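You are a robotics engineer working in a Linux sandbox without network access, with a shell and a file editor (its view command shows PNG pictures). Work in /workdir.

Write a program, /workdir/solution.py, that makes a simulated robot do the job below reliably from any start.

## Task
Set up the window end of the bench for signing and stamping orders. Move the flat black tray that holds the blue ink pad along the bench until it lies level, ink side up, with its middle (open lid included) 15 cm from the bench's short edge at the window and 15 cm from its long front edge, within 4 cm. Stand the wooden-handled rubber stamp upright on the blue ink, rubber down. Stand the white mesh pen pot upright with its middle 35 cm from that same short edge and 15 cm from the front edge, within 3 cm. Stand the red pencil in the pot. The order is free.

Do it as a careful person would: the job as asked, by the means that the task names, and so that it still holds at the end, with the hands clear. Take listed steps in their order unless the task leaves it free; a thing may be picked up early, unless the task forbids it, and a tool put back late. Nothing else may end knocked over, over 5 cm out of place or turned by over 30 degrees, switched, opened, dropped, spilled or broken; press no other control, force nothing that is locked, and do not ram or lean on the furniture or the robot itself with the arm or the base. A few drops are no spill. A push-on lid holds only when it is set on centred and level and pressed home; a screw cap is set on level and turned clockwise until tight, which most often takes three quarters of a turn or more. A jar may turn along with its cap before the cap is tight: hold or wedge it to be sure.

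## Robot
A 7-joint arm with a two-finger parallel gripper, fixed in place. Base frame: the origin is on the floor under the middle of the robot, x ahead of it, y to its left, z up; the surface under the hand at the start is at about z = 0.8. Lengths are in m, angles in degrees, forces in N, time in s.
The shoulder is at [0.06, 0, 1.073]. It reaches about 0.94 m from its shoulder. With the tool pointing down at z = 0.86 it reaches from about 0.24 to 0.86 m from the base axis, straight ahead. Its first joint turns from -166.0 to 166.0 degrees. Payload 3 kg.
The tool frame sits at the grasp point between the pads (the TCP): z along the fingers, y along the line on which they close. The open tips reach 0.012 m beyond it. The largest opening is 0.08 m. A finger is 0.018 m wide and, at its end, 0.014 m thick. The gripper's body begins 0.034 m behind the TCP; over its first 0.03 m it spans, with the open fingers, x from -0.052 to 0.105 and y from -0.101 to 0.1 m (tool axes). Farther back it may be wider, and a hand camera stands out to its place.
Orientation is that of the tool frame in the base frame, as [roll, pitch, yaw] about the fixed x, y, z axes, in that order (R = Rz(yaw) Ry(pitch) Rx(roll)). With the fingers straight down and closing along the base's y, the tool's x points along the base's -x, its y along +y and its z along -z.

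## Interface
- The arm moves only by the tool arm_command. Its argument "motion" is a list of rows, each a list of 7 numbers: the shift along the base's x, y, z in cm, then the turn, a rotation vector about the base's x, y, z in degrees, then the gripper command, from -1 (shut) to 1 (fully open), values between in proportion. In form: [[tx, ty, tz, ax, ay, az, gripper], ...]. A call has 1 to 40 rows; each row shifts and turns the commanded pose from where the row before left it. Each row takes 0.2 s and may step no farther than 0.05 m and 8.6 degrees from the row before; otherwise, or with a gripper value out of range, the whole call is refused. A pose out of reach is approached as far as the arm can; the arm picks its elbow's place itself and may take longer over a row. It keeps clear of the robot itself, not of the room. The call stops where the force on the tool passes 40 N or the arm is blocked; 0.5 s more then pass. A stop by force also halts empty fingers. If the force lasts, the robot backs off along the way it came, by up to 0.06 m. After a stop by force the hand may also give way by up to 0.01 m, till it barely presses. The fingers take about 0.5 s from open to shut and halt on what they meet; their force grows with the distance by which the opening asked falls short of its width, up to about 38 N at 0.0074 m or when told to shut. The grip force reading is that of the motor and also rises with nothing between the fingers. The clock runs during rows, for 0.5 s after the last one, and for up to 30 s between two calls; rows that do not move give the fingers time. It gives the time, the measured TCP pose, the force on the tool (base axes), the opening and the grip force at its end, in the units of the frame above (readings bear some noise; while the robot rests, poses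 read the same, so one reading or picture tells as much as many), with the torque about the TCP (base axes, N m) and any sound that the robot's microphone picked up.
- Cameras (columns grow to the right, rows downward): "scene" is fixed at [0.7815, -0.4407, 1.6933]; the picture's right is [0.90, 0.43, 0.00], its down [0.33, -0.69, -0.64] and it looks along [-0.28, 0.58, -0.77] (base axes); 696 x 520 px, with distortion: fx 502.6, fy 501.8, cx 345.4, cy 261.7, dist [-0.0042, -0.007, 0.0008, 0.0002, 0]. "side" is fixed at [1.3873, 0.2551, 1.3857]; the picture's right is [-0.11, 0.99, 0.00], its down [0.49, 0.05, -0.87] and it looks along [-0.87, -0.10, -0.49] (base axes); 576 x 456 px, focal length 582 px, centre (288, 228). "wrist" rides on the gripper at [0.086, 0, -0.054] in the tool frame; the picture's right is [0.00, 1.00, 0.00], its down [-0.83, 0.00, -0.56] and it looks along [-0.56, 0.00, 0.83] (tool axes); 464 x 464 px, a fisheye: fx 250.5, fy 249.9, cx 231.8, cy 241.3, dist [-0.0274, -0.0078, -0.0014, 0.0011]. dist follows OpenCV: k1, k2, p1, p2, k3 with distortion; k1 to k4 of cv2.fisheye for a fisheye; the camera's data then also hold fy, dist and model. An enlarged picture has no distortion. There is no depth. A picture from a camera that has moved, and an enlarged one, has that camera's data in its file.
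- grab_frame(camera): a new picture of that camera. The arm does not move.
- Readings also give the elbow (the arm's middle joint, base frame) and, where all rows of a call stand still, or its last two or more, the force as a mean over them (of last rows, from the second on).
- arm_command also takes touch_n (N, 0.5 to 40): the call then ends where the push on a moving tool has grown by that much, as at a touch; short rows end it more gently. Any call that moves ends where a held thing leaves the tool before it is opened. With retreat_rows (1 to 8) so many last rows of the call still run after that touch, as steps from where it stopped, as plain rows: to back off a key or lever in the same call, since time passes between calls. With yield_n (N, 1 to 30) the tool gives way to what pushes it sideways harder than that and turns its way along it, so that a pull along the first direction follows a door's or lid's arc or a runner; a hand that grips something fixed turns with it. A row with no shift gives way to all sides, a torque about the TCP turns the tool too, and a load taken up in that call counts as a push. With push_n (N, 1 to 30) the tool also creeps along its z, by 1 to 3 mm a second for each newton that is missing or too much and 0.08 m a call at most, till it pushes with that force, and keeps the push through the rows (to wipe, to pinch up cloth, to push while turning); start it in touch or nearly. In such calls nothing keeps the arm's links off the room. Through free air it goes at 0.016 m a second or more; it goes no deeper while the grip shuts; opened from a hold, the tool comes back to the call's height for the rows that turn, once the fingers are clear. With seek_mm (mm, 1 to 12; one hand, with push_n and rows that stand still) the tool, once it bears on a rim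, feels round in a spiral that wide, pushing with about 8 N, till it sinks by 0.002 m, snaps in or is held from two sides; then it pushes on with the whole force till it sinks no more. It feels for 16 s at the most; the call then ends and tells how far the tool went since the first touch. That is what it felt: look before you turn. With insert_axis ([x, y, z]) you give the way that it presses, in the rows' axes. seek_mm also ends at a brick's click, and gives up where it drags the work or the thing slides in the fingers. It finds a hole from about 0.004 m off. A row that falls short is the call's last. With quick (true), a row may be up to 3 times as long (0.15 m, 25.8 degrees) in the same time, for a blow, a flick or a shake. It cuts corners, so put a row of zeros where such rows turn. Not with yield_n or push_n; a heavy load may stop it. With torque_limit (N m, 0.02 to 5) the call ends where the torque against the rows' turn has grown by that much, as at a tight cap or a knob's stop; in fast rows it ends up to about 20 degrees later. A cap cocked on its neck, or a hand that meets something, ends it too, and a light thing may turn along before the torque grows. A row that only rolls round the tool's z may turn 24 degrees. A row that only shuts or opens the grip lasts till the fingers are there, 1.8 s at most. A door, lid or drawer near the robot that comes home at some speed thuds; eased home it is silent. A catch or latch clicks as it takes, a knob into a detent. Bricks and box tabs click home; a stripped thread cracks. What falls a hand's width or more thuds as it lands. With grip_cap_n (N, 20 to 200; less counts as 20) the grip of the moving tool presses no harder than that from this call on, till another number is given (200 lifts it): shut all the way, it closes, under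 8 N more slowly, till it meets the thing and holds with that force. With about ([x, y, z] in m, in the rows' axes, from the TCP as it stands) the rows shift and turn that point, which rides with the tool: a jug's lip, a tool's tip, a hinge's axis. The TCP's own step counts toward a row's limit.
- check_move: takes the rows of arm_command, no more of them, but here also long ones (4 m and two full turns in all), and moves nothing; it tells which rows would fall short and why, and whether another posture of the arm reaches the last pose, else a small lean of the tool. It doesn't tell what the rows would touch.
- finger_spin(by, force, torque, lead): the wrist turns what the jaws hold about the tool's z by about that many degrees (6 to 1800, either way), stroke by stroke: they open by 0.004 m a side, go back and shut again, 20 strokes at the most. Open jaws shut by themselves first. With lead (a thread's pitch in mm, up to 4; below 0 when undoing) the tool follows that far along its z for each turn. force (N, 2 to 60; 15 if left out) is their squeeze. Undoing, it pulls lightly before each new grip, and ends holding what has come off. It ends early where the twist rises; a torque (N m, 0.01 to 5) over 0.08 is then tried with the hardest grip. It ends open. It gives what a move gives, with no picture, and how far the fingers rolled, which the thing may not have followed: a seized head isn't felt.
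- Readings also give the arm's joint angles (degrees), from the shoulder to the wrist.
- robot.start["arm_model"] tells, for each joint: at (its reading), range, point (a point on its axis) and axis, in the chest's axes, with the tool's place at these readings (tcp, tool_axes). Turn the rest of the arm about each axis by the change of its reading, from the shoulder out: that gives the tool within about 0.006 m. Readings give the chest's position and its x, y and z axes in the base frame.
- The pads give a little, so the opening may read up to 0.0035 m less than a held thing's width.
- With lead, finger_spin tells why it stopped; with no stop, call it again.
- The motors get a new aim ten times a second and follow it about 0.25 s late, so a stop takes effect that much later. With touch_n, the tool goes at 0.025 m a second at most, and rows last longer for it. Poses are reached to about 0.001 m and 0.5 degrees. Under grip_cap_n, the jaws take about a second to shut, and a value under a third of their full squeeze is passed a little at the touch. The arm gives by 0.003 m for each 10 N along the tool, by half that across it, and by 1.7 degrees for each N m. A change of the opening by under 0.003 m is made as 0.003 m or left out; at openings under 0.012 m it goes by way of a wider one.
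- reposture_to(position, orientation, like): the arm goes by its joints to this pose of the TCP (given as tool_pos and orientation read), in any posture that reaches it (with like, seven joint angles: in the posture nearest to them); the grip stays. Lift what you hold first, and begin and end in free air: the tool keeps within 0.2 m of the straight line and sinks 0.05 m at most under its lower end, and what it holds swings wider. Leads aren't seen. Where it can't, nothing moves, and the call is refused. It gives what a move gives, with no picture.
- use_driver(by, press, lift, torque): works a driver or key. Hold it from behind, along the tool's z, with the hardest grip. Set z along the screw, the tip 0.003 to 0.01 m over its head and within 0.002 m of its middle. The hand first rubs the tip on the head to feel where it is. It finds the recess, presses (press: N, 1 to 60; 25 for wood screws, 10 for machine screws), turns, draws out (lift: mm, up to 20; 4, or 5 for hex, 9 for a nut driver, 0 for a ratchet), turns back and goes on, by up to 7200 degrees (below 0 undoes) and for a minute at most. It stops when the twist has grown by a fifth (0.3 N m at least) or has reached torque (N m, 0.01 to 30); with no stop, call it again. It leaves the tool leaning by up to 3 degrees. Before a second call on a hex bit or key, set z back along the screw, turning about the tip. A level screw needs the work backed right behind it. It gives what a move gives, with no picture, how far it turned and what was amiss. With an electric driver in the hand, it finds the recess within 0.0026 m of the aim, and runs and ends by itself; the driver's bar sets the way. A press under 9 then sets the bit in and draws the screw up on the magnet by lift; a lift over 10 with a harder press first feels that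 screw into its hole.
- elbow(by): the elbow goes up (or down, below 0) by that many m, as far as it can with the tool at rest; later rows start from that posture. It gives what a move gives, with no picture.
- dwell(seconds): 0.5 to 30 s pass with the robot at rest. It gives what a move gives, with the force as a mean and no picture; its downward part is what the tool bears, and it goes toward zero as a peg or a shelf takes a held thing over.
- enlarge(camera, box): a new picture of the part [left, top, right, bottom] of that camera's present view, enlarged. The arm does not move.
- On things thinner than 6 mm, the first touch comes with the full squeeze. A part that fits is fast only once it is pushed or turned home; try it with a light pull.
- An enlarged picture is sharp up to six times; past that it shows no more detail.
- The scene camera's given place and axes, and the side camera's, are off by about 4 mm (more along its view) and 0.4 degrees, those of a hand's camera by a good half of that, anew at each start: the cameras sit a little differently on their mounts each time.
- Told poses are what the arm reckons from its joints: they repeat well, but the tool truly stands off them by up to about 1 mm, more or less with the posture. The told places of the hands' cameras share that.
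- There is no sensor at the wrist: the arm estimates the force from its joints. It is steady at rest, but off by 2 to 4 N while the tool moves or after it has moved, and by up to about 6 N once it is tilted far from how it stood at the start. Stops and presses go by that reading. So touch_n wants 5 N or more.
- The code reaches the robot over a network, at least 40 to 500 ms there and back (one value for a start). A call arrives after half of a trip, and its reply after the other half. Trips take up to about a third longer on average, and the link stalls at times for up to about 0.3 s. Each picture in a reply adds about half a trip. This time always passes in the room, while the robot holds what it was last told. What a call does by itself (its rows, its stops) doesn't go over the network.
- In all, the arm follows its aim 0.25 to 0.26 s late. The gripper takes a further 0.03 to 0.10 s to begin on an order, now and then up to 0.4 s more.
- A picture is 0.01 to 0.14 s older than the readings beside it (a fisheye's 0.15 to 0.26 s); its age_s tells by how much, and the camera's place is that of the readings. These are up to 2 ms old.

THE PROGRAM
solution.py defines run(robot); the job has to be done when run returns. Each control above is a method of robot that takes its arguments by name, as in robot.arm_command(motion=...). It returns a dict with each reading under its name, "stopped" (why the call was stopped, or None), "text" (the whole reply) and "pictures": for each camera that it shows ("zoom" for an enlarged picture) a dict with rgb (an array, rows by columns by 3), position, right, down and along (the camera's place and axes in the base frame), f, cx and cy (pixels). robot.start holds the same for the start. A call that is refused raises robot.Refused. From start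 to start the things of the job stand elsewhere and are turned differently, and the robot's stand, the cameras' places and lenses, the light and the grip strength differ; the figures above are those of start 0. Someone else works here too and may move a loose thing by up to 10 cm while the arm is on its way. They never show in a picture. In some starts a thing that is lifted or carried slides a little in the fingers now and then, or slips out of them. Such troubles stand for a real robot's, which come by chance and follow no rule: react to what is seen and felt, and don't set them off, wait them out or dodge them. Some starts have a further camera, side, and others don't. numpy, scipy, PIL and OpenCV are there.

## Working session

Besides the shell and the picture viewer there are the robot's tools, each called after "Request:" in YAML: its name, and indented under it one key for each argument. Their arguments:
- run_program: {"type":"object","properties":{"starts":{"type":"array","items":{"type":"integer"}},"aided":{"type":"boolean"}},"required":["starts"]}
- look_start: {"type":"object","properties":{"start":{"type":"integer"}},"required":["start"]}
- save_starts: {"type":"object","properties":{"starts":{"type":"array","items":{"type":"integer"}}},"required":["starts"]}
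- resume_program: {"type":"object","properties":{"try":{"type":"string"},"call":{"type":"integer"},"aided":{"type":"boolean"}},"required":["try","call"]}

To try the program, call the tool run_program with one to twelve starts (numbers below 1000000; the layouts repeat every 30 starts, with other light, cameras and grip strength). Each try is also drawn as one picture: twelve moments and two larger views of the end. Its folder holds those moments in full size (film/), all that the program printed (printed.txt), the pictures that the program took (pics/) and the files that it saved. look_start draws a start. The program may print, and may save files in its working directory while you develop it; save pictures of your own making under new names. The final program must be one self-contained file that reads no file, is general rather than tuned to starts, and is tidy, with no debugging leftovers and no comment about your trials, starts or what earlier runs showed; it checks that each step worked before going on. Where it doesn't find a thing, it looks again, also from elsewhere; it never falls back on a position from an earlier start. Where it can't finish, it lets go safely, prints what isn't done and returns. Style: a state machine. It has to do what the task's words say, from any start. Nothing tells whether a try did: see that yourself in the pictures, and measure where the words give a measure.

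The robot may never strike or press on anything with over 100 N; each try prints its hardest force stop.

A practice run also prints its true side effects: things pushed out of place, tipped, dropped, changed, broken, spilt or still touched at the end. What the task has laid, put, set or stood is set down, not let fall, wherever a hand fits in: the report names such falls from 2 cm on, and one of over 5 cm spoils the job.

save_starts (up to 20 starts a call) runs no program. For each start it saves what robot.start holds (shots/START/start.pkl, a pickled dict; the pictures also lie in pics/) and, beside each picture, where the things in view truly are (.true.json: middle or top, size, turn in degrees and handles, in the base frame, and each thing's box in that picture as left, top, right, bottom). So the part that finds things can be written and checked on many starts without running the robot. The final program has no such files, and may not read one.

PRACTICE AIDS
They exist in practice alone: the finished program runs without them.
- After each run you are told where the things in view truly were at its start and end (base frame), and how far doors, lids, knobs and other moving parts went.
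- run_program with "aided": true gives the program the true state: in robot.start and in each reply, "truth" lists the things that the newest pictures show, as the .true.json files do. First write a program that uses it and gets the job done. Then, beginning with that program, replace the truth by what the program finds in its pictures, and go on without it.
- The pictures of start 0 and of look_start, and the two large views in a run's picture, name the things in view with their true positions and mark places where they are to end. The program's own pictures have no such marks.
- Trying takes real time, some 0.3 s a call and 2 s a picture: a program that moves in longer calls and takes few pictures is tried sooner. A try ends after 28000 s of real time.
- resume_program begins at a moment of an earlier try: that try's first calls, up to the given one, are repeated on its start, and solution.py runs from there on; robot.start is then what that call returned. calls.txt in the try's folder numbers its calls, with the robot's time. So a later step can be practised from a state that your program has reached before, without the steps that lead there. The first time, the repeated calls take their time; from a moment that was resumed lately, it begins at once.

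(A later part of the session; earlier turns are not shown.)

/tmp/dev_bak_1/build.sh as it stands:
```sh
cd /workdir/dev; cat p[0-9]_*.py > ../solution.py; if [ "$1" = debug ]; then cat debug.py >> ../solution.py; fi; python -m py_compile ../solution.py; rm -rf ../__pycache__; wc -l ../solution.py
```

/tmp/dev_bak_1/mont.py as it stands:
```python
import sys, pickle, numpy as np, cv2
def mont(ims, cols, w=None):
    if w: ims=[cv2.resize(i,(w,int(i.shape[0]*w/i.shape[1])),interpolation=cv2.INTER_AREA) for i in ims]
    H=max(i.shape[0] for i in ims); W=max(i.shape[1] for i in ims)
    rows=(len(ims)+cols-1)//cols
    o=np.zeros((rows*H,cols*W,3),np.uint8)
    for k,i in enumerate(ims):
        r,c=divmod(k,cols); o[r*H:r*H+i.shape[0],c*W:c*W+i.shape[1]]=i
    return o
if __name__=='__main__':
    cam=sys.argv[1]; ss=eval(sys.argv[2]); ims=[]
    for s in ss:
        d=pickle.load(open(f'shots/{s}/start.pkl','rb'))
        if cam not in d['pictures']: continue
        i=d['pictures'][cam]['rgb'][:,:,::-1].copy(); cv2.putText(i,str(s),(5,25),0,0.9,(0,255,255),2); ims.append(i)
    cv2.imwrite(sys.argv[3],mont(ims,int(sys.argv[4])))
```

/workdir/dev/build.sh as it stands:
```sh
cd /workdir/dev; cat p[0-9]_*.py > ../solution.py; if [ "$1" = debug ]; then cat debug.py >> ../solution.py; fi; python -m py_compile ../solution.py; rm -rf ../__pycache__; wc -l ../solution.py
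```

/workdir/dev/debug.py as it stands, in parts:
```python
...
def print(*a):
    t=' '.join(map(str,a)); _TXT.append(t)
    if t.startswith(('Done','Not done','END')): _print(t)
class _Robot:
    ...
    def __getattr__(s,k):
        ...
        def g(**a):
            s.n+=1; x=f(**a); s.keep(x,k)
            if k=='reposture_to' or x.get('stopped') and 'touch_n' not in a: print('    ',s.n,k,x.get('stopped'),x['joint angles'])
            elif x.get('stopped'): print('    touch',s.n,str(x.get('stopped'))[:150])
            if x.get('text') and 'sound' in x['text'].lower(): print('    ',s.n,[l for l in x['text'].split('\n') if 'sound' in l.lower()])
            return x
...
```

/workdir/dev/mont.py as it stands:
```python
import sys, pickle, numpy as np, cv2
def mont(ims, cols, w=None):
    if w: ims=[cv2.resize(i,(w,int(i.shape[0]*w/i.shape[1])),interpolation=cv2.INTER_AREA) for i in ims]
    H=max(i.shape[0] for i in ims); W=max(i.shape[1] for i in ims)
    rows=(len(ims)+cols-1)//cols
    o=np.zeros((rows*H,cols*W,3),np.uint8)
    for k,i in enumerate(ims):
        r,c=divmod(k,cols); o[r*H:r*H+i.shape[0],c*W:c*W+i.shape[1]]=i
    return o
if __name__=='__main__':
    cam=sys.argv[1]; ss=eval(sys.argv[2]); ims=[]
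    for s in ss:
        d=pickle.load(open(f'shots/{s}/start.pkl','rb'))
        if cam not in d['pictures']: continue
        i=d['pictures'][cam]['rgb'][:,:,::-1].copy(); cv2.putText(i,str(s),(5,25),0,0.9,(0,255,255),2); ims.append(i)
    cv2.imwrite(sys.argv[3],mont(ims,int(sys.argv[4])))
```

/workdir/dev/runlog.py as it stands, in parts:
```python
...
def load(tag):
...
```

Request:
run_program:
  starts: [50,51,52,53,54,55,56,57,58,59]

```text
start 50: the program ran to its end; ended at 339 s after 181 calls; force stops 0; side effects: none; picture: runs/049_start50/film.png
truly, at the start (base frame, m): ink pad middle [0.523, 0.115, 0.808], turned 46.0 degrees; bench left end top [0.29, 0.488, 0.8], turned -45.0 degrees; rubber stamp middle [0.371, 0.277, 0.839], turned 138.0 degrees; ink pad top [0.549, 0.09, 0.814], turned 46.0 degrees; pen pot middle [0.788, -0.014, 0.849], turned 45.0 degrees; pencil middle [0.672, 0.155, 0.804], turned 157.0 degrees
truly, at the end (base frame, m): ink pad middle [0.218, 0.528, 0.808], turned 60.0 degrees; bench left end top [0.29, 0.488, 0.8], turned -45.0 degrees; rubber stamp middle [0.252, 0.507, 0.853], turned -127.0 degrees; ink pad top [0.249, 0.51, 0.814], turned 60.0 degrees; pen pot middle [0.359, 0.386, 0.849], turned 45.0 degrees; pencil middle [0.346, 0.395, 0.876], turned 144.0 degrees; measuring jug middle [0.403, 0.757, 0.872], turned 155.0 degrees; wooden clapper middle [0.552, 0.721, 0.822], turned 48.0 degrees
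truly, parts that move: water mist bottle trigger turns from 0 (shut) to 20 (open) degrees: -0 at the start, -0 to -0 on the way, -0 at the end
Done.

start 51: the program ran to its end; ended at 497 s after 316 calls; force stops 1, the hardest at 40 N; side effects: none; picture: runs/049_start51/film.png
truly, at the start (base frame, m): ink pad middle [0.43, 0.198, 0.808], turned -69.0 degrees; bench left end top [0.29, 0.488, 0.8], turned -45.0 degrees; rubber stamp middle [0.478, 0.481, 0.839], turned -84.0 degrees; ink pad top [0.396, 0.185, 0.814], turned -69.0 degrees; pen pot middle [0.573, 0.044, 0.849], turned -49.0 degrees; pencil middle [0.735, 0.017, 0.804], turned 23.0 degrees
truly, at the end (base frame, m): ink pad middle [0.218, 0.529, 0.808], turned -90.0 degrees; bench left end top [0.29, 0.488, 0.8], turned -45.0 degrees; rubber stamp middle [0.176, 0.532, 0.853], turned 90.0 degrees; ink pad top [0.182, 0.529, 0.814], turned -90.0 degrees; pen pot middle [0.357, 0.389, 0.849], turned -45.0 degrees; pencil middle [0.348, 0.376, 0.876], turned -119.0 degrees; measuring jug middle [0.403, 0.757, 0.872], turned 155.0 degrees; wooden clapper middle [0.551, 0.721, 0.822], turned 48.0 degrees
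truly, parts that move: water mist bottle trigger turns from 0 (shut) to 20 (open) degrees: -0 at the start, -0 to -0 on the way, -0 at the end
carry (pencil): stopped in row 3: the held thing left the tool; the commanded pose is now the measured one
carry (pencil): stopped in row 16: the held thing left the tool; the commanded pose is now the measured one
carry (pencil): it has slipped out of the fingers
Done.

start 52: the program ran to its end; ended at 243 s after 186 calls; force stops 0; side effects: none; picture: runs/049_start52/film.png
truly, at the start (base frame, m): ink pad middle [0.509, 0.297, 0.808], turned -45.0 degrees; bench left end top [0.29, 0.559, 0.8], turned -45.0 degrees; rubber stamp middle [0.26, 0.475, 0.839], turned -79.0 degrees; ink pad top [0.483, 0.272, 0.814], turned -45.0 degrees; pen pot middle [0.623, 0.062, 0.849], turned -175.0 degrees; pencil middle [0.867, -0.002, 0.804], turned 132.0 degrees
truly, at the end (base frame, m): ink pad middle [0.222, 0.599, 0.808], turned -45.0 degrees; bench left end top [0.29, 0.559, 0.8], turned -45.0 degrees; rubber stamp middle [0.195, 0.573, 0.853], turned -44.0 degrees; ink pad top [0.196, 0.573, 0.814], turned -45.0 degrees; pen pot middle [0.363, 0.455, 0.849], turned -165.0 degrees; pencil middle [0.352, 0.467, 0.876], turned 124.0 degrees; measuring jug middle [0.403, 0.827, 0.872], turned 155.0 degrees; wooden clapper middle [0.551, 0.792, 0.822], turned 48.0 degrees
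truly, parts that move: water mist bottle trigger turns from 0 (shut) to 20 (open) degrees: -0 at the start, -0 to -0 on the way, -0 at the end; spray button slides from 0 (shut) to 5 (open) mm: -0 at the start, -0 to -0 on the way, -0 at the end; steam burst button slides from 0 (shut) to 5 (open) mm: -0 at the start, -0 to -0 on the way, -0 at the end
approach (pot): it is not under the hand
Done.

start 53: the program ran to its end; ended at 261 s after 192 calls; force stops 0; side effects: none; picture: runs/049_start53/film.png
truly, at the start (base frame, m): ink pad middle [0.509, 0.205, 0.808], turned 125.0 degrees; bench left end top [0.325, 0.523, 0.8], turned -45.0 degrees; rubber stamp middle [0.657, 0.309, 0.839], turned 132.0 degrees; ink pad top [0.539, 0.226, 0.814], turned 125.0 degrees; pen pot middle [0.658, 0.032, 0.849], turned -45.0 degrees; pencil middle [0.798, -0.048, 0.804], turned -60.0 degrees
truly, at the end (base frame, m): ink pad middle [0.257, 0.563, 0.808], turned 120.0 degrees; bench left end top [0.325, 0.523, 0.8], turned -45.0 degrees; rubber stamp middle [0.29, 0.58, 0.853], turned 120.0 degrees; ink pad top [0.288, 0.581, 0.814], turned 120.0 degrees; pen pot middle [0.396, 0.421, 0.849], turned -45.0 degrees; pencil middle [0.39, 0.435, 0.875], turned -62.0 degrees; measuring jug middle [0.438, 0.792, 0.872], turned 155.0 degrees; wooden clapper middle [0.587, 0.757, 0.822], turned 48.0 degrees
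truly, parts that move: water mist bottle trigger turns from 0 (shut) to 20 (open) degrees: -0 at the start, -0 to -0 on the way, -0 at the end
approach (pot): it has moved
Done.

start 54: the program ran to its end; ended at 394 s after 250 calls; force stops 0; side effects: none; picture: runs/049_start54/film.png
truly, at the start (base frame, m): ink pad middle [0.579, 0.227, 0.808], turned 127.0 degrees; bench left end top [0.36, 0.559, 0.8], turned -45.0 degrees; rubber stamp middle [0.428, 0.569, 0.839], turned 11.0 degrees; ink pad top [0.608, 0.249, 0.814], turned 127.0 degrees; pen pot middle [0.724, 0.041, 0.849], turned -66.0 degrees; pencil middle [0.916, -0.034, 0.804], turned 33.0 degrees
truly, at the end (base frame, m): ink pad middle [0.292, 0.604, 0.808], turned 90.0 degrees; bench left end top [0.36, 0.559, 0.8], turned -45.0 degrees; rubber stamp middle [0.328, 0.604, 0.853], turned 91.0 degrees; ink pad top [0.328, 0.604, 0.814], turned 90.0 degrees; pen pot middle [0.43, 0.46, 0.849], turned -63.0 degrees; pencil middle [0.416, 0.469, 0.875], turned 148.0 degrees; measuring jug middle [0.473, 0.828, 0.872], turned 155.0 degrees; wooden clapper middle [0.622, 0.792, 0.822], turned 48.0 degrees
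truly, parts that move: water mist bottle trigger turns from 0 (shut) to 20 (open) degrees: -0 at the start, -0 to -0 on the way, -0 at the end
approach (pencil): it has moved
carry (pencil): stopped in row 7: the held thing left the tool; the commanded pose is now the measured one
carry (pencil): stopped in row 5: the held thing left the tool; the commanded pose is now the measured one
place (pencil): it has slipped out of the fingers
Done.

start 55: the program ran to its end; ended at 216 s after 161 calls; force stops 0; side effects: none; picture: runs/049_start55/film.png
truly, at the start (base frame, m): ink pad middle [0.521, 0.255, 0.808], turned 77.0 degrees; bench left end top [0.396, 0.523, 0.8], turned -45.0 degrees; rubber stamp middle [0.573, 0.42, 0.839], turned -164.0 degrees; ink pad top [0.556, 0.246, 0.814], turned 77.0 degrees; pen pot middle [0.645, 0.093, 0.849], turned -112.0 degrees; pencil middle [0.881, 0.006, 0.804], turned -70.0 degrees
truly, at the end (base frame, m): ink pad middle [0.325, 0.56, 0.808], turned 75.0 degrees; bench left end top [0.396, 0.523, 0.8], turned -45.0 degrees; rubber stamp middle [0.365, 0.555, 0.853], turned -104.0 degrees; ink pad top [0.36, 0.55, 0.814], turned 75.0 degrees; pen pot middle [0.472, 0.418, 0.849], turned -111.0 degrees; pencil middle [0.462, 0.429, 0.875], turned -46.0 degrees; measuring jug middle [0.509, 0.792, 0.872], turned 155.0 degrees; wooden clapper middle [0.658, 0.757, 0.822], turned 48.0 degrees
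truly, parts that move: water mist bottle trigger turns from 0 (shut) to 20 (open) degrees: -0 at the start, -0 to -0 on the way, -0 at the end
place (pencil): it has slipped out of the fingers
Done.

start 56: the program ran to its end; ended at 341 s after 201 calls; force stops 0; side effects: none; picture: runs/049_start56/film.png
truly, at the start (base frame, m): ink pad middle [0.49, 0.236, 0.808], turned 71.0 degrees; bench left end top [0.36, 0.488, 0.8], turned -45.0 degrees; rubber stamp middle [0.466, 0.438, 0.839], turned 165.0 degrees; ink pad top [0.524, 0.224, 0.814], turned 71.0 degrees; pen pot middle [0.672, 0.101, 0.849], turned -7.0 degrees; pencil middle [0.861, -0.179, 0.804], turned 180.0 degrees
truly, at the end (base frame, m): ink pad middle [0.294, 0.532, 0.808], turned 120.0 degrees; bench left end top [0.36, 0.488, 0.8], turned -45.0 degrees; rubber stamp middle [0.324, 0.548, 0.853], turned 121.0 degrees; ink pad top [0.325, 0.55, 0.814], turned 120.0 degrees; pen pot middle [0.434, 0.387, 0.849], turned -7.0 degrees; pencil middle [0.446, 0.377, 0.876], turned -37.0 degrees; measuring jug middle [0.473, 0.757, 0.872], turned 155.0 degrees; wooden clapper middle [0.622, 0.721, 0.822], turned 48.0 degrees
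truly, parts that move: water mist bottle trigger turns from 0 (shut) to 20 (open) degrees: -0 at the start, -0 to -0 on the way, -0 at the end
grasp (tray): the fingers met something on the way down
approach (pot): it has moved
Done.

start 57: the program ran to its end; ended at 255 s after 172 calls; force stops 0; side effects: none; picture: runs/049_start57/film.png
truly, at the start (base frame, m): ink pad middle [0.439, 0.286, 0.808], turned 72.0 degrees; bench left end top [0.29, 0.559, 0.8], turned -45.0 degrees; rubber stamp middle [0.466, 0.661, 0.839], turned 122.0 degrees; ink pad top [0.473, 0.275, 0.814], turned 72.0 degrees; pen pot middle [0.649, 0.034, 0.849], turned 154.0 degrees; pencil middle [0.81, -0.065, 0.804], turned 156.0 degrees
truly, at the end (base frame, m): ink pad middle [0.222, 0.599, 0.808], turned 75.0 degrees; bench left end top [0.29, 0.559, 0.8], turned -45.0 degrees; rubber stamp middle [0.257, 0.588, 0.853], turned 75.0 degrees; ink pad top [0.256, 0.59, 0.814], turned 75.0 degrees; pen pot middle [0.363, 0.457, 0.849], turned 150.0 degrees; pencil middle [0.349, 0.466, 0.876], turned 144.0 degrees; measuring jug middle [0.403, 0.827, 0.872], turned 155.0 degrees; wooden clapper middle [0.551, 0.792, 0.822], turned 48.0 degrees
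truly, parts that move: water mist bottle trigger turns from 0 (shut) to 20 (open) degrees: -0 at the start, -0 to -0 on the way, -0 at the end; spray button slides from 0 (shut) to 5 (open) mm: -0 at the start, -0 to -0 on the way, -0 at the end; steam burst button slides from 0 (shut) to 5 (open) mm: -0 at the start, -0 to -0 on the way, -0 at the end
Done.

start 58: the program ran to its end; ended at 267 s after 187 calls; force stops 0; side effects: none; picture: runs/049_start58/film.png
truly, at the start (base frame, m): ink pad middle [0.487, 0.166, 0.808], turned 52.0 degrees; bench left end top [0.254, 0.523, 0.8], turned -45.0 degrees; rubber stamp middle [0.338, 0.611, 0.839], turned -173.0 degrees; ink pad top [0.516, 0.144, 0.814], turned 52.0 degrees; pen pot middle [0.636, 0.184, 0.849], turned -45.0 degrees; pencil middle [0.709, 0.049, 0.804], turned -11.0 degrees
truly, at the end (base frame, m): ink pad middle [0.19, 0.562, 0.808], turned 75.0 degrees; bench left end top [0.254, 0.523, 0.8], turned -45.0 degrees; rubber stamp middle [0.226, 0.554, 0.853], turned -105.0 degrees; ink pad top [0.225, 0.552, 0.814], turned 75.0 degrees; pen pot middle [0.331, 0.419, 0.849], turned -46.0 degrees; pencil middle [0.32, 0.431, 0.875], turned -44.0 degrees; measuring jug middle [0.367, 0.792, 0.872], turned 155.0 degrees; wooden clapper middle [0.516, 0.757, 0.822], turned 48.0 degrees
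truly, parts that move: water mist bottle trigger turns from 0 (shut) to 20 (open) degrees: -0 at the start, -0 to -0 on the way, -0 at the end
approach (pot): it has moved
Done.

start 59: the program ran to its end; ended at 304 s after 189 calls; force stops 0; side effects: none; picture: runs/049_start59/film.png
truly, at the start (base frame, m): ink pad middle [0.537, 0.29, 0.808], turned 41.0 degrees; bench left end top [0.255, 0.523, 0.8], turned -45.0 degrees; rubber stamp middle [0.374, 0.387, 0.839], turned 155.0 degrees; ink pad top [0.56, 0.263, 0.814], turned 41.0 degrees; pen pot middle [0.808, 0.033, 0.849], turned 9.0 degrees; pencil middle [0.686, 0.055, 0.804], turned -120.0 degrees
truly, at the end (base frame, m): ink pad middle [0.189, 0.565, 0.808], turned 90.0 degrees; bench left end top [0.255, 0.523, 0.8], turned -45.0 degrees; rubber stamp middle [0.225, 0.567, 0.853], turned -94.0 degrees; ink pad top [0.225, 0.565, 0.814], turned 90.0 degrees; pen pot middle [0.332, 0.425, 0.849], turned 1.0 degrees; pencil middle [0.321, 0.436, 0.875], turned -38.0 degrees; measuring jug middle [0.368, 0.792, 0.872], turned 155.0 degrees; wooden clapper middle [0.516, 0.757, 0.822], turned 48.0 degrees
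truly, parts that move: water mist bottle trigger turns from 0 (shut) to 20 (open) degrees: -0 at the start, -0 to -0 on the way, -0 at the end; spray button slides from 0 (shut) to 5 (open) mm: -0 at the start, -0 to -0 on the way, -0 at the end; steam burst button slides from 0 (shut) to 5 (open) mm: -0 at the start, -0 to -0 on the way, -0 at the end
approach (pot): it is not under the hand
Done.
```

```bash
cd /workdir/runs && grep -v "arm_command$\|dwell$\|grab_frame$" 049_start51/calls.txt | head; ls 049_start51/film; for s in 51 55 56; do ls 049_start$s/pics | grep png | sed 's/_wrist.png//' | tr '\n' ' '; echo; done; cat 049_start51/pics/$(ls 049_start51/pics | grep json | tail -1) | head -c 900
```

```text
4 6.7 s reposture_to
35 54.3 s reposture_to
98 146.1 s reposture_to
103 158.7 s reposture_to
194 292.8 s reposture_to
196 299.7 s reposture_to
00_0s.png
01_30s.png
02_56s.png
03_82s.png
04_106s.png
05_136s.png
06_165s.png
07_209s.png
08_263s.png
09_333s.png
10_411s.png
11_497s.png
000_scene.png 000_side.png 000 007 011 014 018 021 025 029 032 036 040 047 051 061 064 068 074 079 085 089 097 101 104 108 116 122 127 133 136 144 147 151 159 164 169 173 178 183 190 195 200 203 209 213 216 220 225 231 234 239 243 248 252 256 264 269 274 277 283 287 293 297 303 306 315 319 325 328 335 339 342 350 355 358 
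000_scene.png 000_side.png 000 006 009 013 016 020 024 027 031 035 038 044 048 057 061 064 070 076 082 085 093 097 105 110 116 119 128 131 135 143 147 153 156 162 166 170 173 176 182 185 189 
000_scene.png 000_side.png 000 006 009 015 018 022 026 030 033 038 042 048 052 062 068 072 082 085 089 095 101 108 112 120 123 132 138 143 147 153 159 162 170 173 177 185 189 195 198 206 209 212 216 219 228 233 237 
{"position": [0.2539, 0.4734, 1.116], "right": [0.571, 0.8209, 0.0035], "down": [0.6767, -0.4731, 0.5641], "along": [0.4648, -0.3198, -0.8257], "f": 250.5, "cx": 231.8, "cy": 241.3, "fy": 249.9, "dist": [-0.0274, -0.0078, -0.0014, 0.0011], "model": "fisheye", "age_s": 0.185}
```

View /workdir/runs/049_start51/film.png

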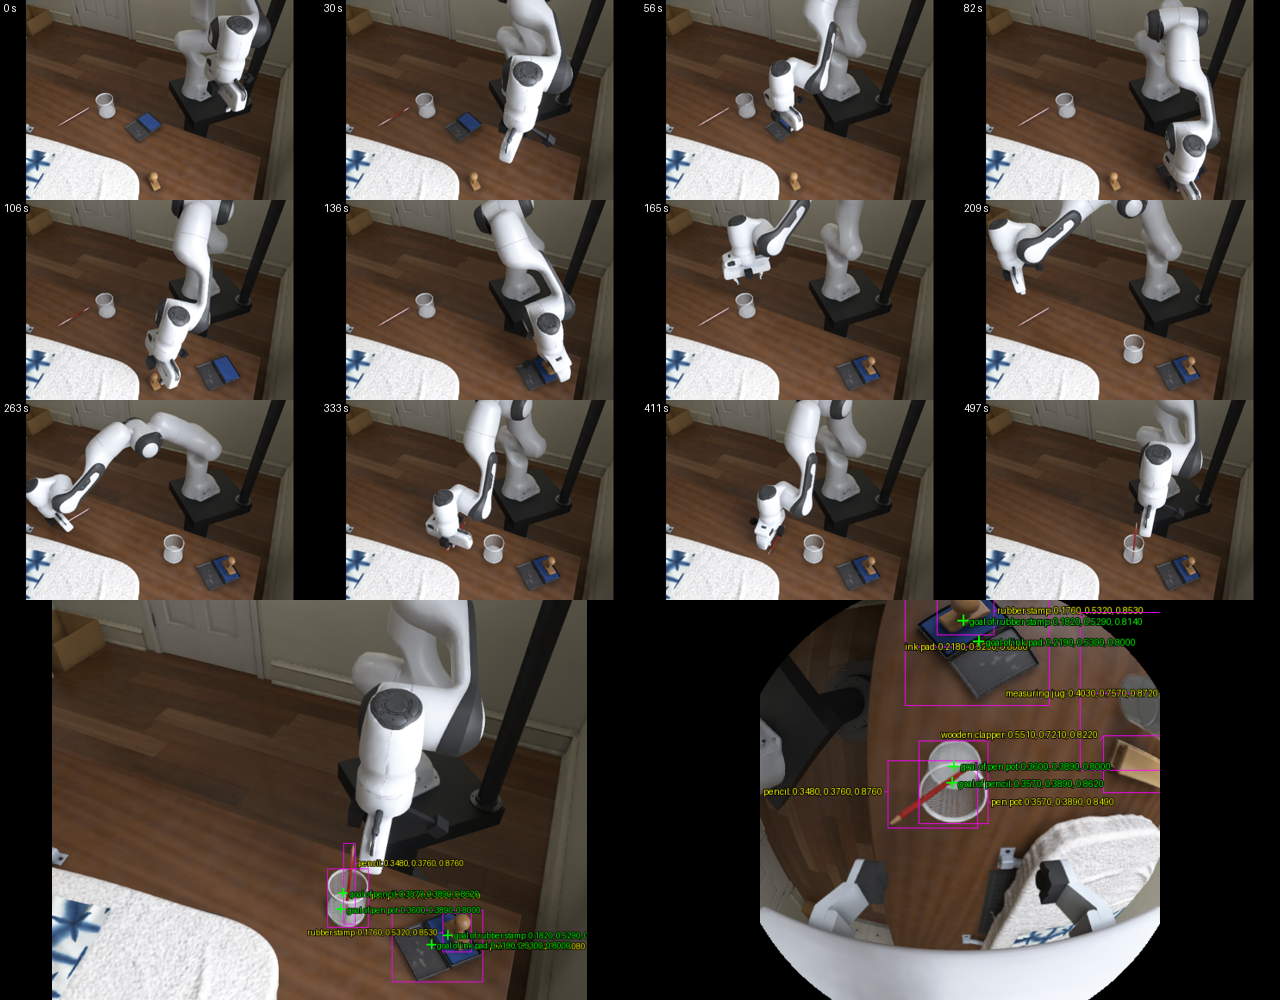

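```bash
cd /workdir/dev && sed -i "s/elif x.get('stopped'): print('    touch',s.n,str(x.get('stopped'))\[:150\])/elif x.get('stopped'): print('    touch',s.n,str(x.get('stopped'))[:70],x['wrist_force'])/" debug.py && sh build.sh debug
```

```text
1786 ../solution.py
```

Request:
run_program:
  starts: [51,55,56]
  aided: true

```text
start 51: the program ran to its end; ended at 275 s after 179 calls; force stops 0; side effects: none; picture: runs/050_start51/film.png
truly, at the start (base frame, m): ink pad middle [0.43, 0.198, 0.808], turned -69.0 degrees; bench left end top [0.29, 0.488, 0.8], turned -45.0 degrees; rubber stamp middle [0.478, 0.481, 0.839], turned -84.0 degrees; ink pad top [0.396, 0.185, 0.814], turned -69.0 degrees; pen pot middle [0.573, 0.044, 0.849], turned -49.0 degrees; pencil middle [0.735, 0.017, 0.804], turned 23.0 degrees
truly, at the end (base frame, m): ink pad middle [0.217, 0.53, 0.808], turned -90.0 degrees; bench left end top [0.29, 0.488, 0.8], turned -45.0 degrees; rubber stamp middle [0.181, 0.528, 0.853], turned 92.0 degrees; ink pad top [0.181, 0.53, 0.814], turned -90.0 degrees; pen pot middle [0.357, 0.389, 0.849], turned -45.0 degrees; pencil middle [0.345, 0.4, 0.876], turned 130.0 degrees; measuring jug middle [0.403, 0.757, 0.872], turned 155.0 degrees; wooden clapper middle [0.551, 0.721, 0.822], turned 48.0 degrees
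truly, parts that move: water mist bottle trigger turns from 0 (shut) to 20 (open) degrees: -0 at the start, -0 to -0 on the way, -0 at the end
Done.
END t 274.9 tries {'tray': 1, 'stamp': 1, 'pot': 1, 'pencil': 2} cpu 25

start 55: the program ran to its end; ended at 341 s after 251 calls; force stops 0; side effects: none; picture: runs/050_start55/film.png
truly, at the start (base frame, m): ink pad middle [0.521, 0.255, 0.808], turned 77.0 degrees; bench left end top [0.396, 0.523, 0.8], turned -45.0 degrees; rubber stamp middle [0.573, 0.42, 0.839], turned -164.0 degrees; ink pad top [0.556, 0.246, 0.814], turned 77.0 degrees; pen pot middle [0.645, 0.093, 0.849], turned -112.0 degrees; pencil middle [0.881, 0.006, 0.804], turned -70.0 degrees
truly, at the end (base frame, m): ink pad middle [0.325, 0.559, 0.808], turned 75.0 degrees; bench left end top [0.396, 0.523, 0.8], turned -45.0 degrees; rubber stamp middle [0.364, 0.553, 0.853], turned -105.0 degrees; ink pad top [0.36, 0.549, 0.814], turned 75.0 degrees; pen pot middle [0.471, 0.417, 0.849], turned -112.0 degrees; pencil middle [0.459, 0.426, 0.875], turned -42.0 degrees; measuring jug middle [0.509, 0.792, 0.872], turned 155.0 degrees; wooden clapper middle [0.658, 0.757, 0.822], turned 48.0 degrees
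truly, parts that move: water mist bottle trigger turns from 0 (shut) to 20 (open) degrees: -0 at the start, -0 to -0 on the way, -0 at the end
Done.
END t 340.4 tries {'tray': 1, 'stamp': 1, 'pot': 1, 'pencil': 7} cpu 25

start 56: the program ran to its end; ended at 289 s after 170 calls; force stops 0; side effects: none; picture: runs/050_start56/film.png
truly, at the start (base frame, m): ink pad middle [0.49, 0.236, 0.808], turned 71.0 degrees; bench left end top [0.36, 0.488, 0.8], turned -45.0 degrees; rubber stamp middle [0.466, 0.438, 0.839], turned 165.0 degrees; ink pad top [0.524, 0.224, 0.814], turned 71.0 degrees; pen pot middle [0.672, 0.101, 0.849], turned -7.0 degrees; pencil middle [0.861, -0.179, 0.804], turned 180.0 degrees
truly, at the end (base frame, m): ink pad middle [0.293, 0.53, 0.808], turned 90.0 degrees; bench left end top [0.36, 0.488, 0.8], turned -45.0 degrees; rubber stamp middle [0.329, 0.532, 0.853], turned -90.0 degrees; ink pad top [0.329, 0.53, 0.814], turned 90.0 degrees; pen pot middle [0.434, 0.388, 0.849], turned -12.0 degrees; pencil middle [0.446, 0.378, 0.875], turned -40.0 degrees; measuring jug middle [0.473, 0.757, 0.872], turned 155.0 degrees; wooden clapper middle [0.622, 0.721, 0.822], turned 48.0 degrees
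truly, parts that move: water mist bottle trigger turns from 0 (shut) to 20 (open) degrees: -0 at the start, -0 to -0 on the way, -0 at the end
Done.
END t 288.2 tries {'tray': 1, 'stamp': 1, 'pot': 1, 'pencil': 1} cpu 19
```

```bash
cd /workdir/dev && grep -n "pencil\|touch\|held" /workdir/runs/050_start55/dbg.txt | cut -c1-150 | tail -75 | grep -v "inspect\|make_plan\|approach pencil\|review"; python - <<'E'
import re
L=[l.split() for l in open('/workdir/runs/049_start51/calls.txt')]
t=[float(l[1]) for l in L]
print(' '.join(f"{l[0]}{l[3][0]}:{b-a:.1f}" for l,a,b in list(zip(L[1:],t,t[1:]))[128:] if l[3]!='grab_frame'))
E
```

```text
10:   pencil at [0.93, 0.143, 0.004] tilt 0 err [-7, -5, 0]
19:    touch 42 stopped in row 16: the force on the tool changed by as much as was ask [0.6, 2.1, 2.7]
21:   held gap 0.0021 nominal err [2, -1, -1]
22:   held gap 0.0021 nominal err [2, -1, 0]
23:   held gap 0.0021 nominal err [3, -1, 0]
33:   held gap 0.0299 nominal err [-1, -1, 1]
34:   held gap 0.0299 nominal err [0, -3, 1]
37:    touch 83 stopped in row 8: the force on the tool changed by as much as was aske [1.2, 0.4, 1.0]
47:   held gap 0.0047 nominal err [-2, 0, 1]
48:   held gap 0.0047 nominal err [-2, 0, 1]
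49:   held gap 0.0047 nominal err [-1, 1, 1]
52:    touch 115 stopped in row 9: the force on the tool changed by as much as was aske [1.2, 0.1, 2.9]
59:   plan pencil cost 1.19 room 12 to [0.34, 0.15, 0.08] tilt 22/44 n 31 cpu 0.2
61:133 grasp pencil t=173 j=[7, 63, 6, 53, -30, 64, -88]
62:    touch 135 stopped in row 16: the force on the tool changed by as much as was ask [1.2, -0.9, 1.0]
64:   held gap 0.0057 nominal err [0, 0, 0]
65:     143 arm_command stopped in row 8: the held thing left the tool; the commanded pose is now the measured one [13.1, 43.0, 6.1, 90.8, -35.4, 49.2
66:carry (pencil): stopped in row 8: the held thing left the tool; the commanded pose is now the measured one
67:143 recover pencil t=188 j=[13, 43, 6, 91, -35, 49, -73]
69:   pencil at [0.782, 0.152, 0.004] tilt 0 err [3, 0, 0]
72:   plan pencil cost 1.10 room 20 to [0.34, 0.15, 0.08] tilt 12/54 n 25 cpu 0.5
74:161 grasp pencil t=211 j=[8, 42, 11, 89, -25, 50, -83]
75:    touch 163 stopped in row 16: the force on the tool changed by as much as was ask [0.9, -0.7, 1.9]
77:   held gap 0.0055 nominal err [0, -1, 0]
78:     171 arm_command stopped in row 5: the held thing left the tool; the commanded pose is now the measured one [10.7, 37.6, 11.2, 100.4, -27.7, 44
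79:carry (pencil): stopped in row 5: the held thing left the tool; the commanded pose is now the measured one
80:171 recover pencil t=225 j=[11, 38, 11, 100, -28, 44, -77]
82:   pencil at [0.742, 0.15, 0.004] tilt 0 err [3, 1, 0]
84:   pencil at [0.741, 0.143, 0.004] tilt 0 err [-4, -3, 0]
86:   plan pencil cost 1.20 room 13 to [0.36, 0.16, 0.08] tilt 32/34 n 29 cpu 0.8
88:189 grasp pencil t=248 j=[-2, 56, 1, 65, 28, 78, 51]
89:    touch 191 stopped in row 16: the force on the tool changed by as much as was ask [-1.3, -0.1, 2.4]
91:   held gap 0.0060 nominal err [-4, 5, -1]
92:   held gap 0.0060 nominal err [-7, 1, -1]
93:   held gap 0.0060 nominal err [-6, -4, 0]
94:     205 arm_command stopped in row 8: the held thing left the tool; the commanded pose is now the measured one [21.4, 9.6, 7.4, 122.0, -8.6, 29.0,
95:carry (pencil): stopped in row 8: the held thing left the tool; the commanded pose is now the measured one
96:205 recover pencil t=270 j=[21, 10, 7, 122, -9, 29, 15]
98:   pencil at [0.551, 0.174, 0.004] tilt 0 err [-2, -5, 0]
101:   plan pencil cost 1.34 room 21 to [0.34, 0.15, 0.08] tilt 12/54 n 26 cpu 0.2
104:221 grasp pencil t=290 j=[27, 20, 2, 131, -7, 18, -165]
105:    touch 223 stopped in row 16: the force on the tool changed by as much as was ask [0.0, -0.5, 3.7]
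107:   held gap 0.0055 nominal err [0, -1, 0]
108:   held gap 0.0055 nominal err [0, -1, 0]
109:   held gap 0.0055 nominal err [1, -1, -1]
110:236 place pencil t=312 j=[34, 15, 2, 108, 52, 82, -124]
115:   pencil at [0.323, 0.152, 0.074] tilt 52 err [-7, 11, -1]
116:244 check pencil t=328 j=[27, 25, -3, 100, 48, 87, -133]
117:   pencil at [0.339, 0.147, 0.076] tilt 55 err [0, -3, 1]
120:END t 340.4 tries {'tray': 1, 'stamp': 1, 'pot': 1, 'pencil': 7} cpu 25
130a:2.0 131a:1.4 132d:1.2 134a:1.7 135a:4.3 136d:1.2 138a:2.1 139a:2.1 140a:2.0 141d:1.2 143a:1.6 144d:1.3 146a:1.3 147a:4.1 148a:2.9 149d:1.3 151a:1.3 152a:1.0 153d:1.3 155a:1.5 156a:1.2 157a:2.1 158a:1.4 159a:0.9 160d:1.3 162a:1.5 163a:1.8 164d:1.2 166a:2.2 167a:1.4 168a:1.1 169d:1.3 171a:1.8 172d:1.3 174a:1.2 175a:4.0 176a:3.5 177d:1.3 179a:1.3 180a:1.5 181d:1.3 183a:2.5 184d:1.3 186a:3.1 187d:1.3 189a:4.0 190a:1.4 191a:0.9 192d:1.3 194r:3.5 195a:4.9 196r:2.0 197d:1.2 199a:2.5 200d:1.3 202a:3.8 203a:1.4 204a:1.1 205d:1.3 207a:2.1 208d:1.2 210a:1.3 211a:4.0 212a:2.9 213d:1.3 215a:1.3 216a:0.9 217d:1.3 219a:2.8 220d:1.2 222a:3.3 223a:4.4 224a:2.3 225a:1.2 226a:2.0 227a:1.3 228d:1.3 230a:1.9 231a:1.2 232d:1.3 234a:2.3 235a:1.4 236a:1.2 237d:1.3 239a:1.9 240d:1.2 242a:1.4 243a:4.0 244a:3.0 245d:1.3 247a:1.4 248a:0.6 249d:1.3 251a:1.3 252a:2.0 253a:1.4 254a:1.0 255d:1.3 257a:1.8 258a:1.2 259d:1.2 261a:8.1 262a:1.4 263a:1.1 264d:1.3 266a:1.8 267d:1.2 269a:1.4 270a:3.9 271a:1.0 272a:7.1 273a:2.0 274a:1.2 275d:1.2 277a:2.2 278a:3.6 279d:1.2 281a:5.2 282a:1.4 283a:1.1 284d:1.3 286a:2.2 287d:1.2 289a:1.4 290a:4.0 291a:3.3 292a:1.2 293a:1.0 294d:1.3 296a:1.7 297d:1.3 299a:4.0 300d:1.3 302a:5.7 303a:4.3 304a:2.2 305a:1.2 306a:1.9 307a:1.4 308d:1.3 310a:4.3 311a:2.1 312d:1.3 314a:3.7 315d:1.3
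```

```bash
cd /workdir/dev && python - <<'E'
import cv2,glob,os,json
from mont import mont
fs=[f for f in sorted(glob.glob('/workdir/runs/049_start51/pics/*_wrist.png')) if int(os.path.basename(f)[:3])>=159]
ims=[]
for f in fs:
    i=cv2.imread(f); d=json.load(open(f[:-4]+'.json')); cv2.putText(i,os.path.basename(f)[:3]+' %.3f'%d['position'][2],(5,40),0,1.4,(0,255,255),3); ims.append(i)
cv2.imwrite('/workdir/m1.png',mont(ims,9,190)); print(len(ims))
E
```

```text
42
```

View /workdir/m1.png

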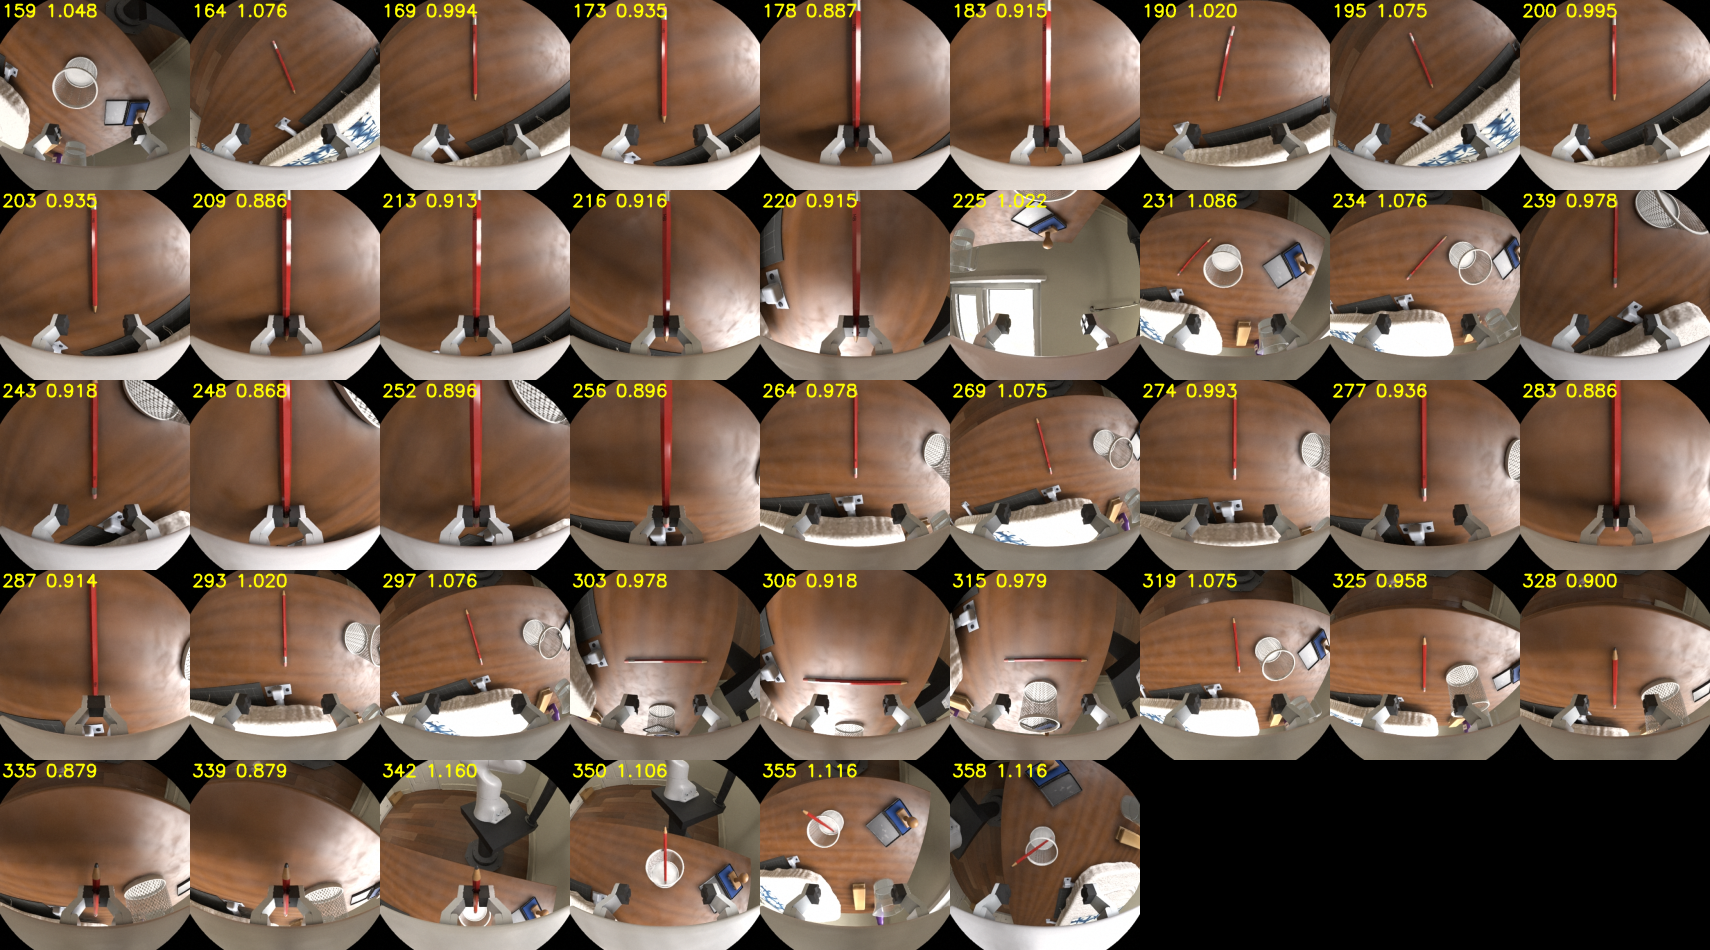

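```bash
cat > /workdir/solution.py <<'E'
def run(robot):
    s = robot.start
    print({k: s.get(k) for k in ("t", "stopped", "tool_pos", "orientation", "wrist_force", "finger_gap", "finger_force")})
E
```

```text
(no output)
```

Request:
resume_program:
  try: "049_start51"
  call: 244
  aided: true

```text
start 51: the program ran to its end; ended at 374 s after 0 calls; force stops 0; side effects: pencil is still touched; picture: runs/051_start51/film.png
truly, at the start (base frame, m): ink pad middle [0.43, 0.198, 0.808], turned -69.0 degrees; bench left end top [0.29, 0.488, 0.8], turned -45.0 degrees; rubber stamp middle [0.478, 0.481, 0.839], turned -84.0 degrees; ink pad top [0.396, 0.185, 0.814], turned -69.0 degrees; pen pot middle [0.573, 0.044, 0.849], turned -49.0 degrees; pencil middle [0.735, 0.017, 0.804], turned 23.0 degrees
truly, at the end (base frame, m): ink pad middle [0.218, 0.529, 0.808], turned -90.0 degrees; bench left end top [0.29, 0.488, 0.8], turned -45.0 degrees; rubber stamp middle [0.176, 0.532, 0.853], turned 90.0 degrees; ink pad top [0.182, 0.529, 0.814], turned -90.0 degrees; pen pot middle [0.357, 0.389, 0.849], turned -45.0 degrees; pencil middle [0.476, 0.255, 0.804], turned -135.0 degrees; cutting mat middle [0.86, 0.303, 0.801], turned -35.0 degrees; wooden clapper middle [0.551, 0.721, 0.822], turned 48.0 degrees
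truly, parts that move: water mist bottle trigger turns from 0 (shut) to 20 (open) degrees: -0 at the start, -0 to -0 on the way, -0 at the end
{'t': 373.5, 'stopped': None, 'tool_pos': [0.5156, 0.2944, 0.8139], 'orientation': [180.0, -11.9, -134.8], 'wrist_force': [2.2, -0.5, 1.3], 'finger_gap': 0.0061, 'finger_force': 26.2}
```

Request:
resume_program:
  try: "049_start51"
  call: 248
  aided: true

```text
start 51: the program ran to its end; ended at 378 s after 0 calls; force stops 0; side effects: pencil is still touched; picture: runs/052_start51/film.png
truly, at the start (base frame, m): ink pad middle [0.43, 0.198, 0.808], turned -69.0 degrees; bench left end top [0.29, 0.488, 0.8], turned -45.0 degrees; rubber stamp middle [0.478, 0.481, 0.839], turned -84.0 degrees; ink pad top [0.396, 0.185, 0.814], turned -69.0 degrees; pen pot middle [0.573, 0.044, 0.849], turned -49.0 degrees; pencil middle [0.735, 0.017, 0.804], turned 23.0 degrees
truly, at the end (base frame, m): ink pad middle [0.218, 0.529, 0.808], turned -90.0 degrees; bench left end top [0.29, 0.488, 0.8], turned -45.0 degrees; rubber stamp middle [0.176, 0.532, 0.853], turned 90.0 degrees; ink pad top [0.182, 0.529, 0.814], turned -90.0 degrees; pen pot middle [0.357, 0.389, 0.849], turned -45.0 degrees; pencil middle [0.476, 0.255, 0.832], turned -135.0 degrees; cutting mat middle [0.86, 0.303, 0.801], turned -35.0 degrees
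{'t': 377.9, 'stopped': None, 'tool_pos': [0.5152, 0.2942, 0.8418], 'orientation': [180.0, -11.9, -134.8], 'wrist_force': [2.2, -0.7, -1.1], 'finger_gap': 0.0059, 'finger_force': 33.3}
```

```bash
cd /workdir/dev && python - <<'E'
for r in ('049','050'):
    L=[l.split() for l in open(f'/workdir/runs/{r}_start51/calls.txt')]
    t=[float(l[1]) for l in L]
    print(r,' '.join(f"{l[0]}{l[3][0]}:{b-a:.1f}" for l,a,b in list(zip(L[1:],t,t[1:]))[34:130] if l[3]=='arm_command'))
E
sed -n 12,56p /workdir/runs/050_start51/dbg.txt | grep -v "held\| at \[" | cut -c1-120
```

```text
049 36a:1.5 37a:1.3 40a:2.9 43a:1.9 44a:4.1 45a:0.9 46a:1.2 47a:0.9 48a:1.0 51a:3.0 54a:2.7 57a:1.5 58a:2.0 59a:1.3 62a:2.2 63a:2.6 66a:3.1 67a:1.4 68a:1.1 71a:1.7 74a:1.9 75a:3.5 76a:1.4 77a:1.3 78a:1.0 81a:2.6 84a:3.0 87a:3.5 90a:1.8 91a:2.5 92a:1.1 93a:2.0 94a:1.2 97a:2.3 99a:4.0 102a:5.1 106a:5.2 107a:0.9 108a:1.2 111a:1.7 114a:1.5 115a:3.6 116a:1.1 117a:1.2 118a:1.0 121a:3.2 124a:3.1 127a:2.9 128a:2.7 129a:1.1 130a:2.0 131a:1.4
050 36a:1.4 37a:1.2 40a:2.7 43a:2.0 44a:4.0 45a:1.0 46a:1.2 47a:0.9 48a:1.0 51a:3.0 54a:2.8 57a:1.3 58a:2.0 59a:1.4 62a:2.1 63a:2.4 66a:3.2 67a:1.3 68a:1.0 71a:1.7 74a:2.0 75a:3.6 76a:1.3 77a:1.5 78a:1.0 81a:2.6 84a:2.9 87a:2.6 90a:1.9 93a:2.1 94a:1.3 95a:1.2 96a:1.9 97a:1.2 100a:2.3 102a:4.0 105a:5.8 109a:5.7 110a:0.9 111a:1.2 114a:1.9 117a:1.3 118a:3.6 119a:1.2 120a:1.1 121a:1.0 124a:3.2 127a:3.2 130a:2.8 131a:2.5
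18 survey None t=22 j=[39, -9, 22, 119, 4, 69, 14]
30 inspect tray t=46 j=[-10, 19, 7, 92, -2, 69, -12]
33 make_plan tray t=51 j=[7, -20, 21, 146, 9, 53, -7]
   plan tray cost 0.06 room 30 to [0.15, 0.15, 0.0] tilt 0/0 n 16 cpu 0.2
33 approach tray t=51 j=[7, -20, 21, 146, 9, 53, -7]
     35 reposture_to None [33.1, -10.1, 1.4, 139.8, 0.5, 50.2, 12.5]
42 grasp tray t=64 j=[32, 8, 2, 144, -1, 28, 14]
    touch 44 stopped in row 16: the force on the tool changed by as much as was ask [1.7, -1.4, 2.7]
   feel left 5.5 z 0.8165 f [1.7, -1.4, 2.7]
56 place tray t=84 j=[68, 33, 4, 112, -4, 35, 74]
58 review tray t=88 j=[67, 21, 5, 112, -2, 47, 73]
61 inspect stamp t=91 j=[67, 21, 5, 112, -2, 47, 73]
65 make_plan stamp t=97 j=[46, 18, 4, 102, -2, 60, 1]
   plan stamp cost 0.68 room 13 to [0.12, 0.13, 0.01] tilt 15/15 n 26 cpu 0.6
65 approach stamp t=97 j=[46, 18, 4, 102, -2, 60, 1]
73 grasp stamp t=107 j=[57, 22, -6, 118, -17, 31, 61]
   feel left 0.5 z 0.8565 f [0.4, -2.6, 3.6]
92 place stamp t=134 j=[18, 30, 57, 126, -15, 43, -97]
    touch 93 stopped in row 4: the force on the tool changed by as much as was aske [0.4, -1.2, 2.9]
   feel left 3.6 z 0.8818 f [0.4, -1.2, 2.9]
    touch 94 stopped in row 3: the force on the tool changed by as much as was aske [0.0, -1.4, 2.7]
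   feel left 36.7 z 0.8819 f [0.0, -1.4, 2.7]
96 review stamp t=141 j=[6, 21, 68, 120, -6, 56, -105]
     101 reposture_to None [69.2, 4.1, 4.7, 122.9, -0.4, 53.1, -106.7]
104 inspect pot t=154 j=[70, 1, 7, 123, 0, 55, 6]
     106 reposture_to None [4.5, -2.3, 0.9, 129.4, -0.2, 52.9, 0.9]
108 make_plan pot t=164 j=[4, -2, 1, 129, 0, 53, 1]
   plan pot cost 0.20 room 30 to [0.35, 0.15, 0.0] tilt 0/0 n 18 cpu 1.1
108 approach pot t=164 j=[4, -2, 1, 129, 0, 53, 1]
116 grasp pot t=176 j=[8, 0, -3, 142, 0, 38, -85]
   feel left 1.2 z 0.8849 f [0.5, -0.1, 2.4]
```

Request:
resume_program:
  try: "049_start51"
  call: 272
  aided: true

```text
start 51: the program ran to its end; ended at 420 s after 0 calls; force stops 0; side effects: none; picture: runs/053_start51/film.png
truly, at the start (base frame, m): ink pad middle [0.43, 0.198, 0.808], turned -69.0 degrees; bench left end top [0.29, 0.488, 0.8], turned -45.0 degrees; rubber stamp middle [0.478, 0.481, 0.839], turned -84.0 degrees; ink pad top [0.396, 0.185, 0.814], turned -69.0 degrees; pen pot middle [0.573, 0.044, 0.849], turned -49.0 degrees; pencil middle [0.735, 0.017, 0.804], turned 23.0 degrees
truly, at the end (base frame, m): ink pad middle [0.218, 0.529, 0.808], turned -90.0 degrees; bench left end top [0.29, 0.488, 0.8], turned -45.0 degrees; rubber stamp middle [0.176, 0.532, 0.853], turned 90.0 degrees; ink pad top [0.182, 0.529, 0.814], turned -90.0 degrees; pen pot middle [0.357, 0.389, 0.849], turned -45.0 degrees; pencil middle [0.415, 0.314, 0.804], turned -133.0 degrees; wooden clapper middle [0.551, 0.721, 0.822], turned 48.0 degrees; cutting mat middle [0.86, 0.303, 0.801], turned -35.0 degrees; measuring jug middle [0.403, 0.757, 0.872], turned 155.0 degrees
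{'t': 419.9, 'stopped': None, 'tool_pos': [0.4271, 0.3072, 0.8135], 'orientation': [179.6, 0.1, -43.0], 'wrist_force': [3.3, -2.4, -0.6], 'finger_gap': 0.0596, 'finger_force': 0.0}
```

Request:
resume_program:
  try: "049_start51"
  call: 291
  aided: true

```text
start 51: the program ran to its end; ended at 453 s after 0 calls; force stops 0; side effects: pencil is still touched; picture: runs/054_start51/film.png
truly, at the start (base frame, m): ink pad middle [0.43, 0.198, 0.808], turned -69.0 degrees; bench left end top [0.29, 0.488, 0.8], turned -45.0 degrees; rubber stamp middle [0.478, 0.481, 0.839], turned -84.0 degrees; ink pad top [0.396, 0.185, 0.814], turned -69.0 degrees; pen pot middle [0.573, 0.044, 0.849], turned -49.0 degrees; pencil middle [0.735, 0.017, 0.804], turned 23.0 degrees
truly, at the end (base frame, m): ink pad middle [0.218, 0.529, 0.808], turned -90.0 degrees; bench left end top [0.29, 0.488, 0.8], turned -45.0 degrees; rubber stamp middle [0.176, 0.532, 0.853], turned 90.0 degrees; ink pad top [0.182, 0.529, 0.814], turned -90.0 degrees; pen pot middle [0.357, 0.389, 0.849], turned -45.0 degrees; pencil middle [0.413, 0.315, 0.804], turned -133.0 degrees
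{'t': 453.0, 'stopped': None, 'tool_pos': [0.3823, 0.2802, 0.814], 'orientation': [-179.9, 12.2, -132.6], 'wrist_force': [2.1, -1.2, 2.6], 'finger_gap': 0.0063, 'finger_force': 24.4}
```

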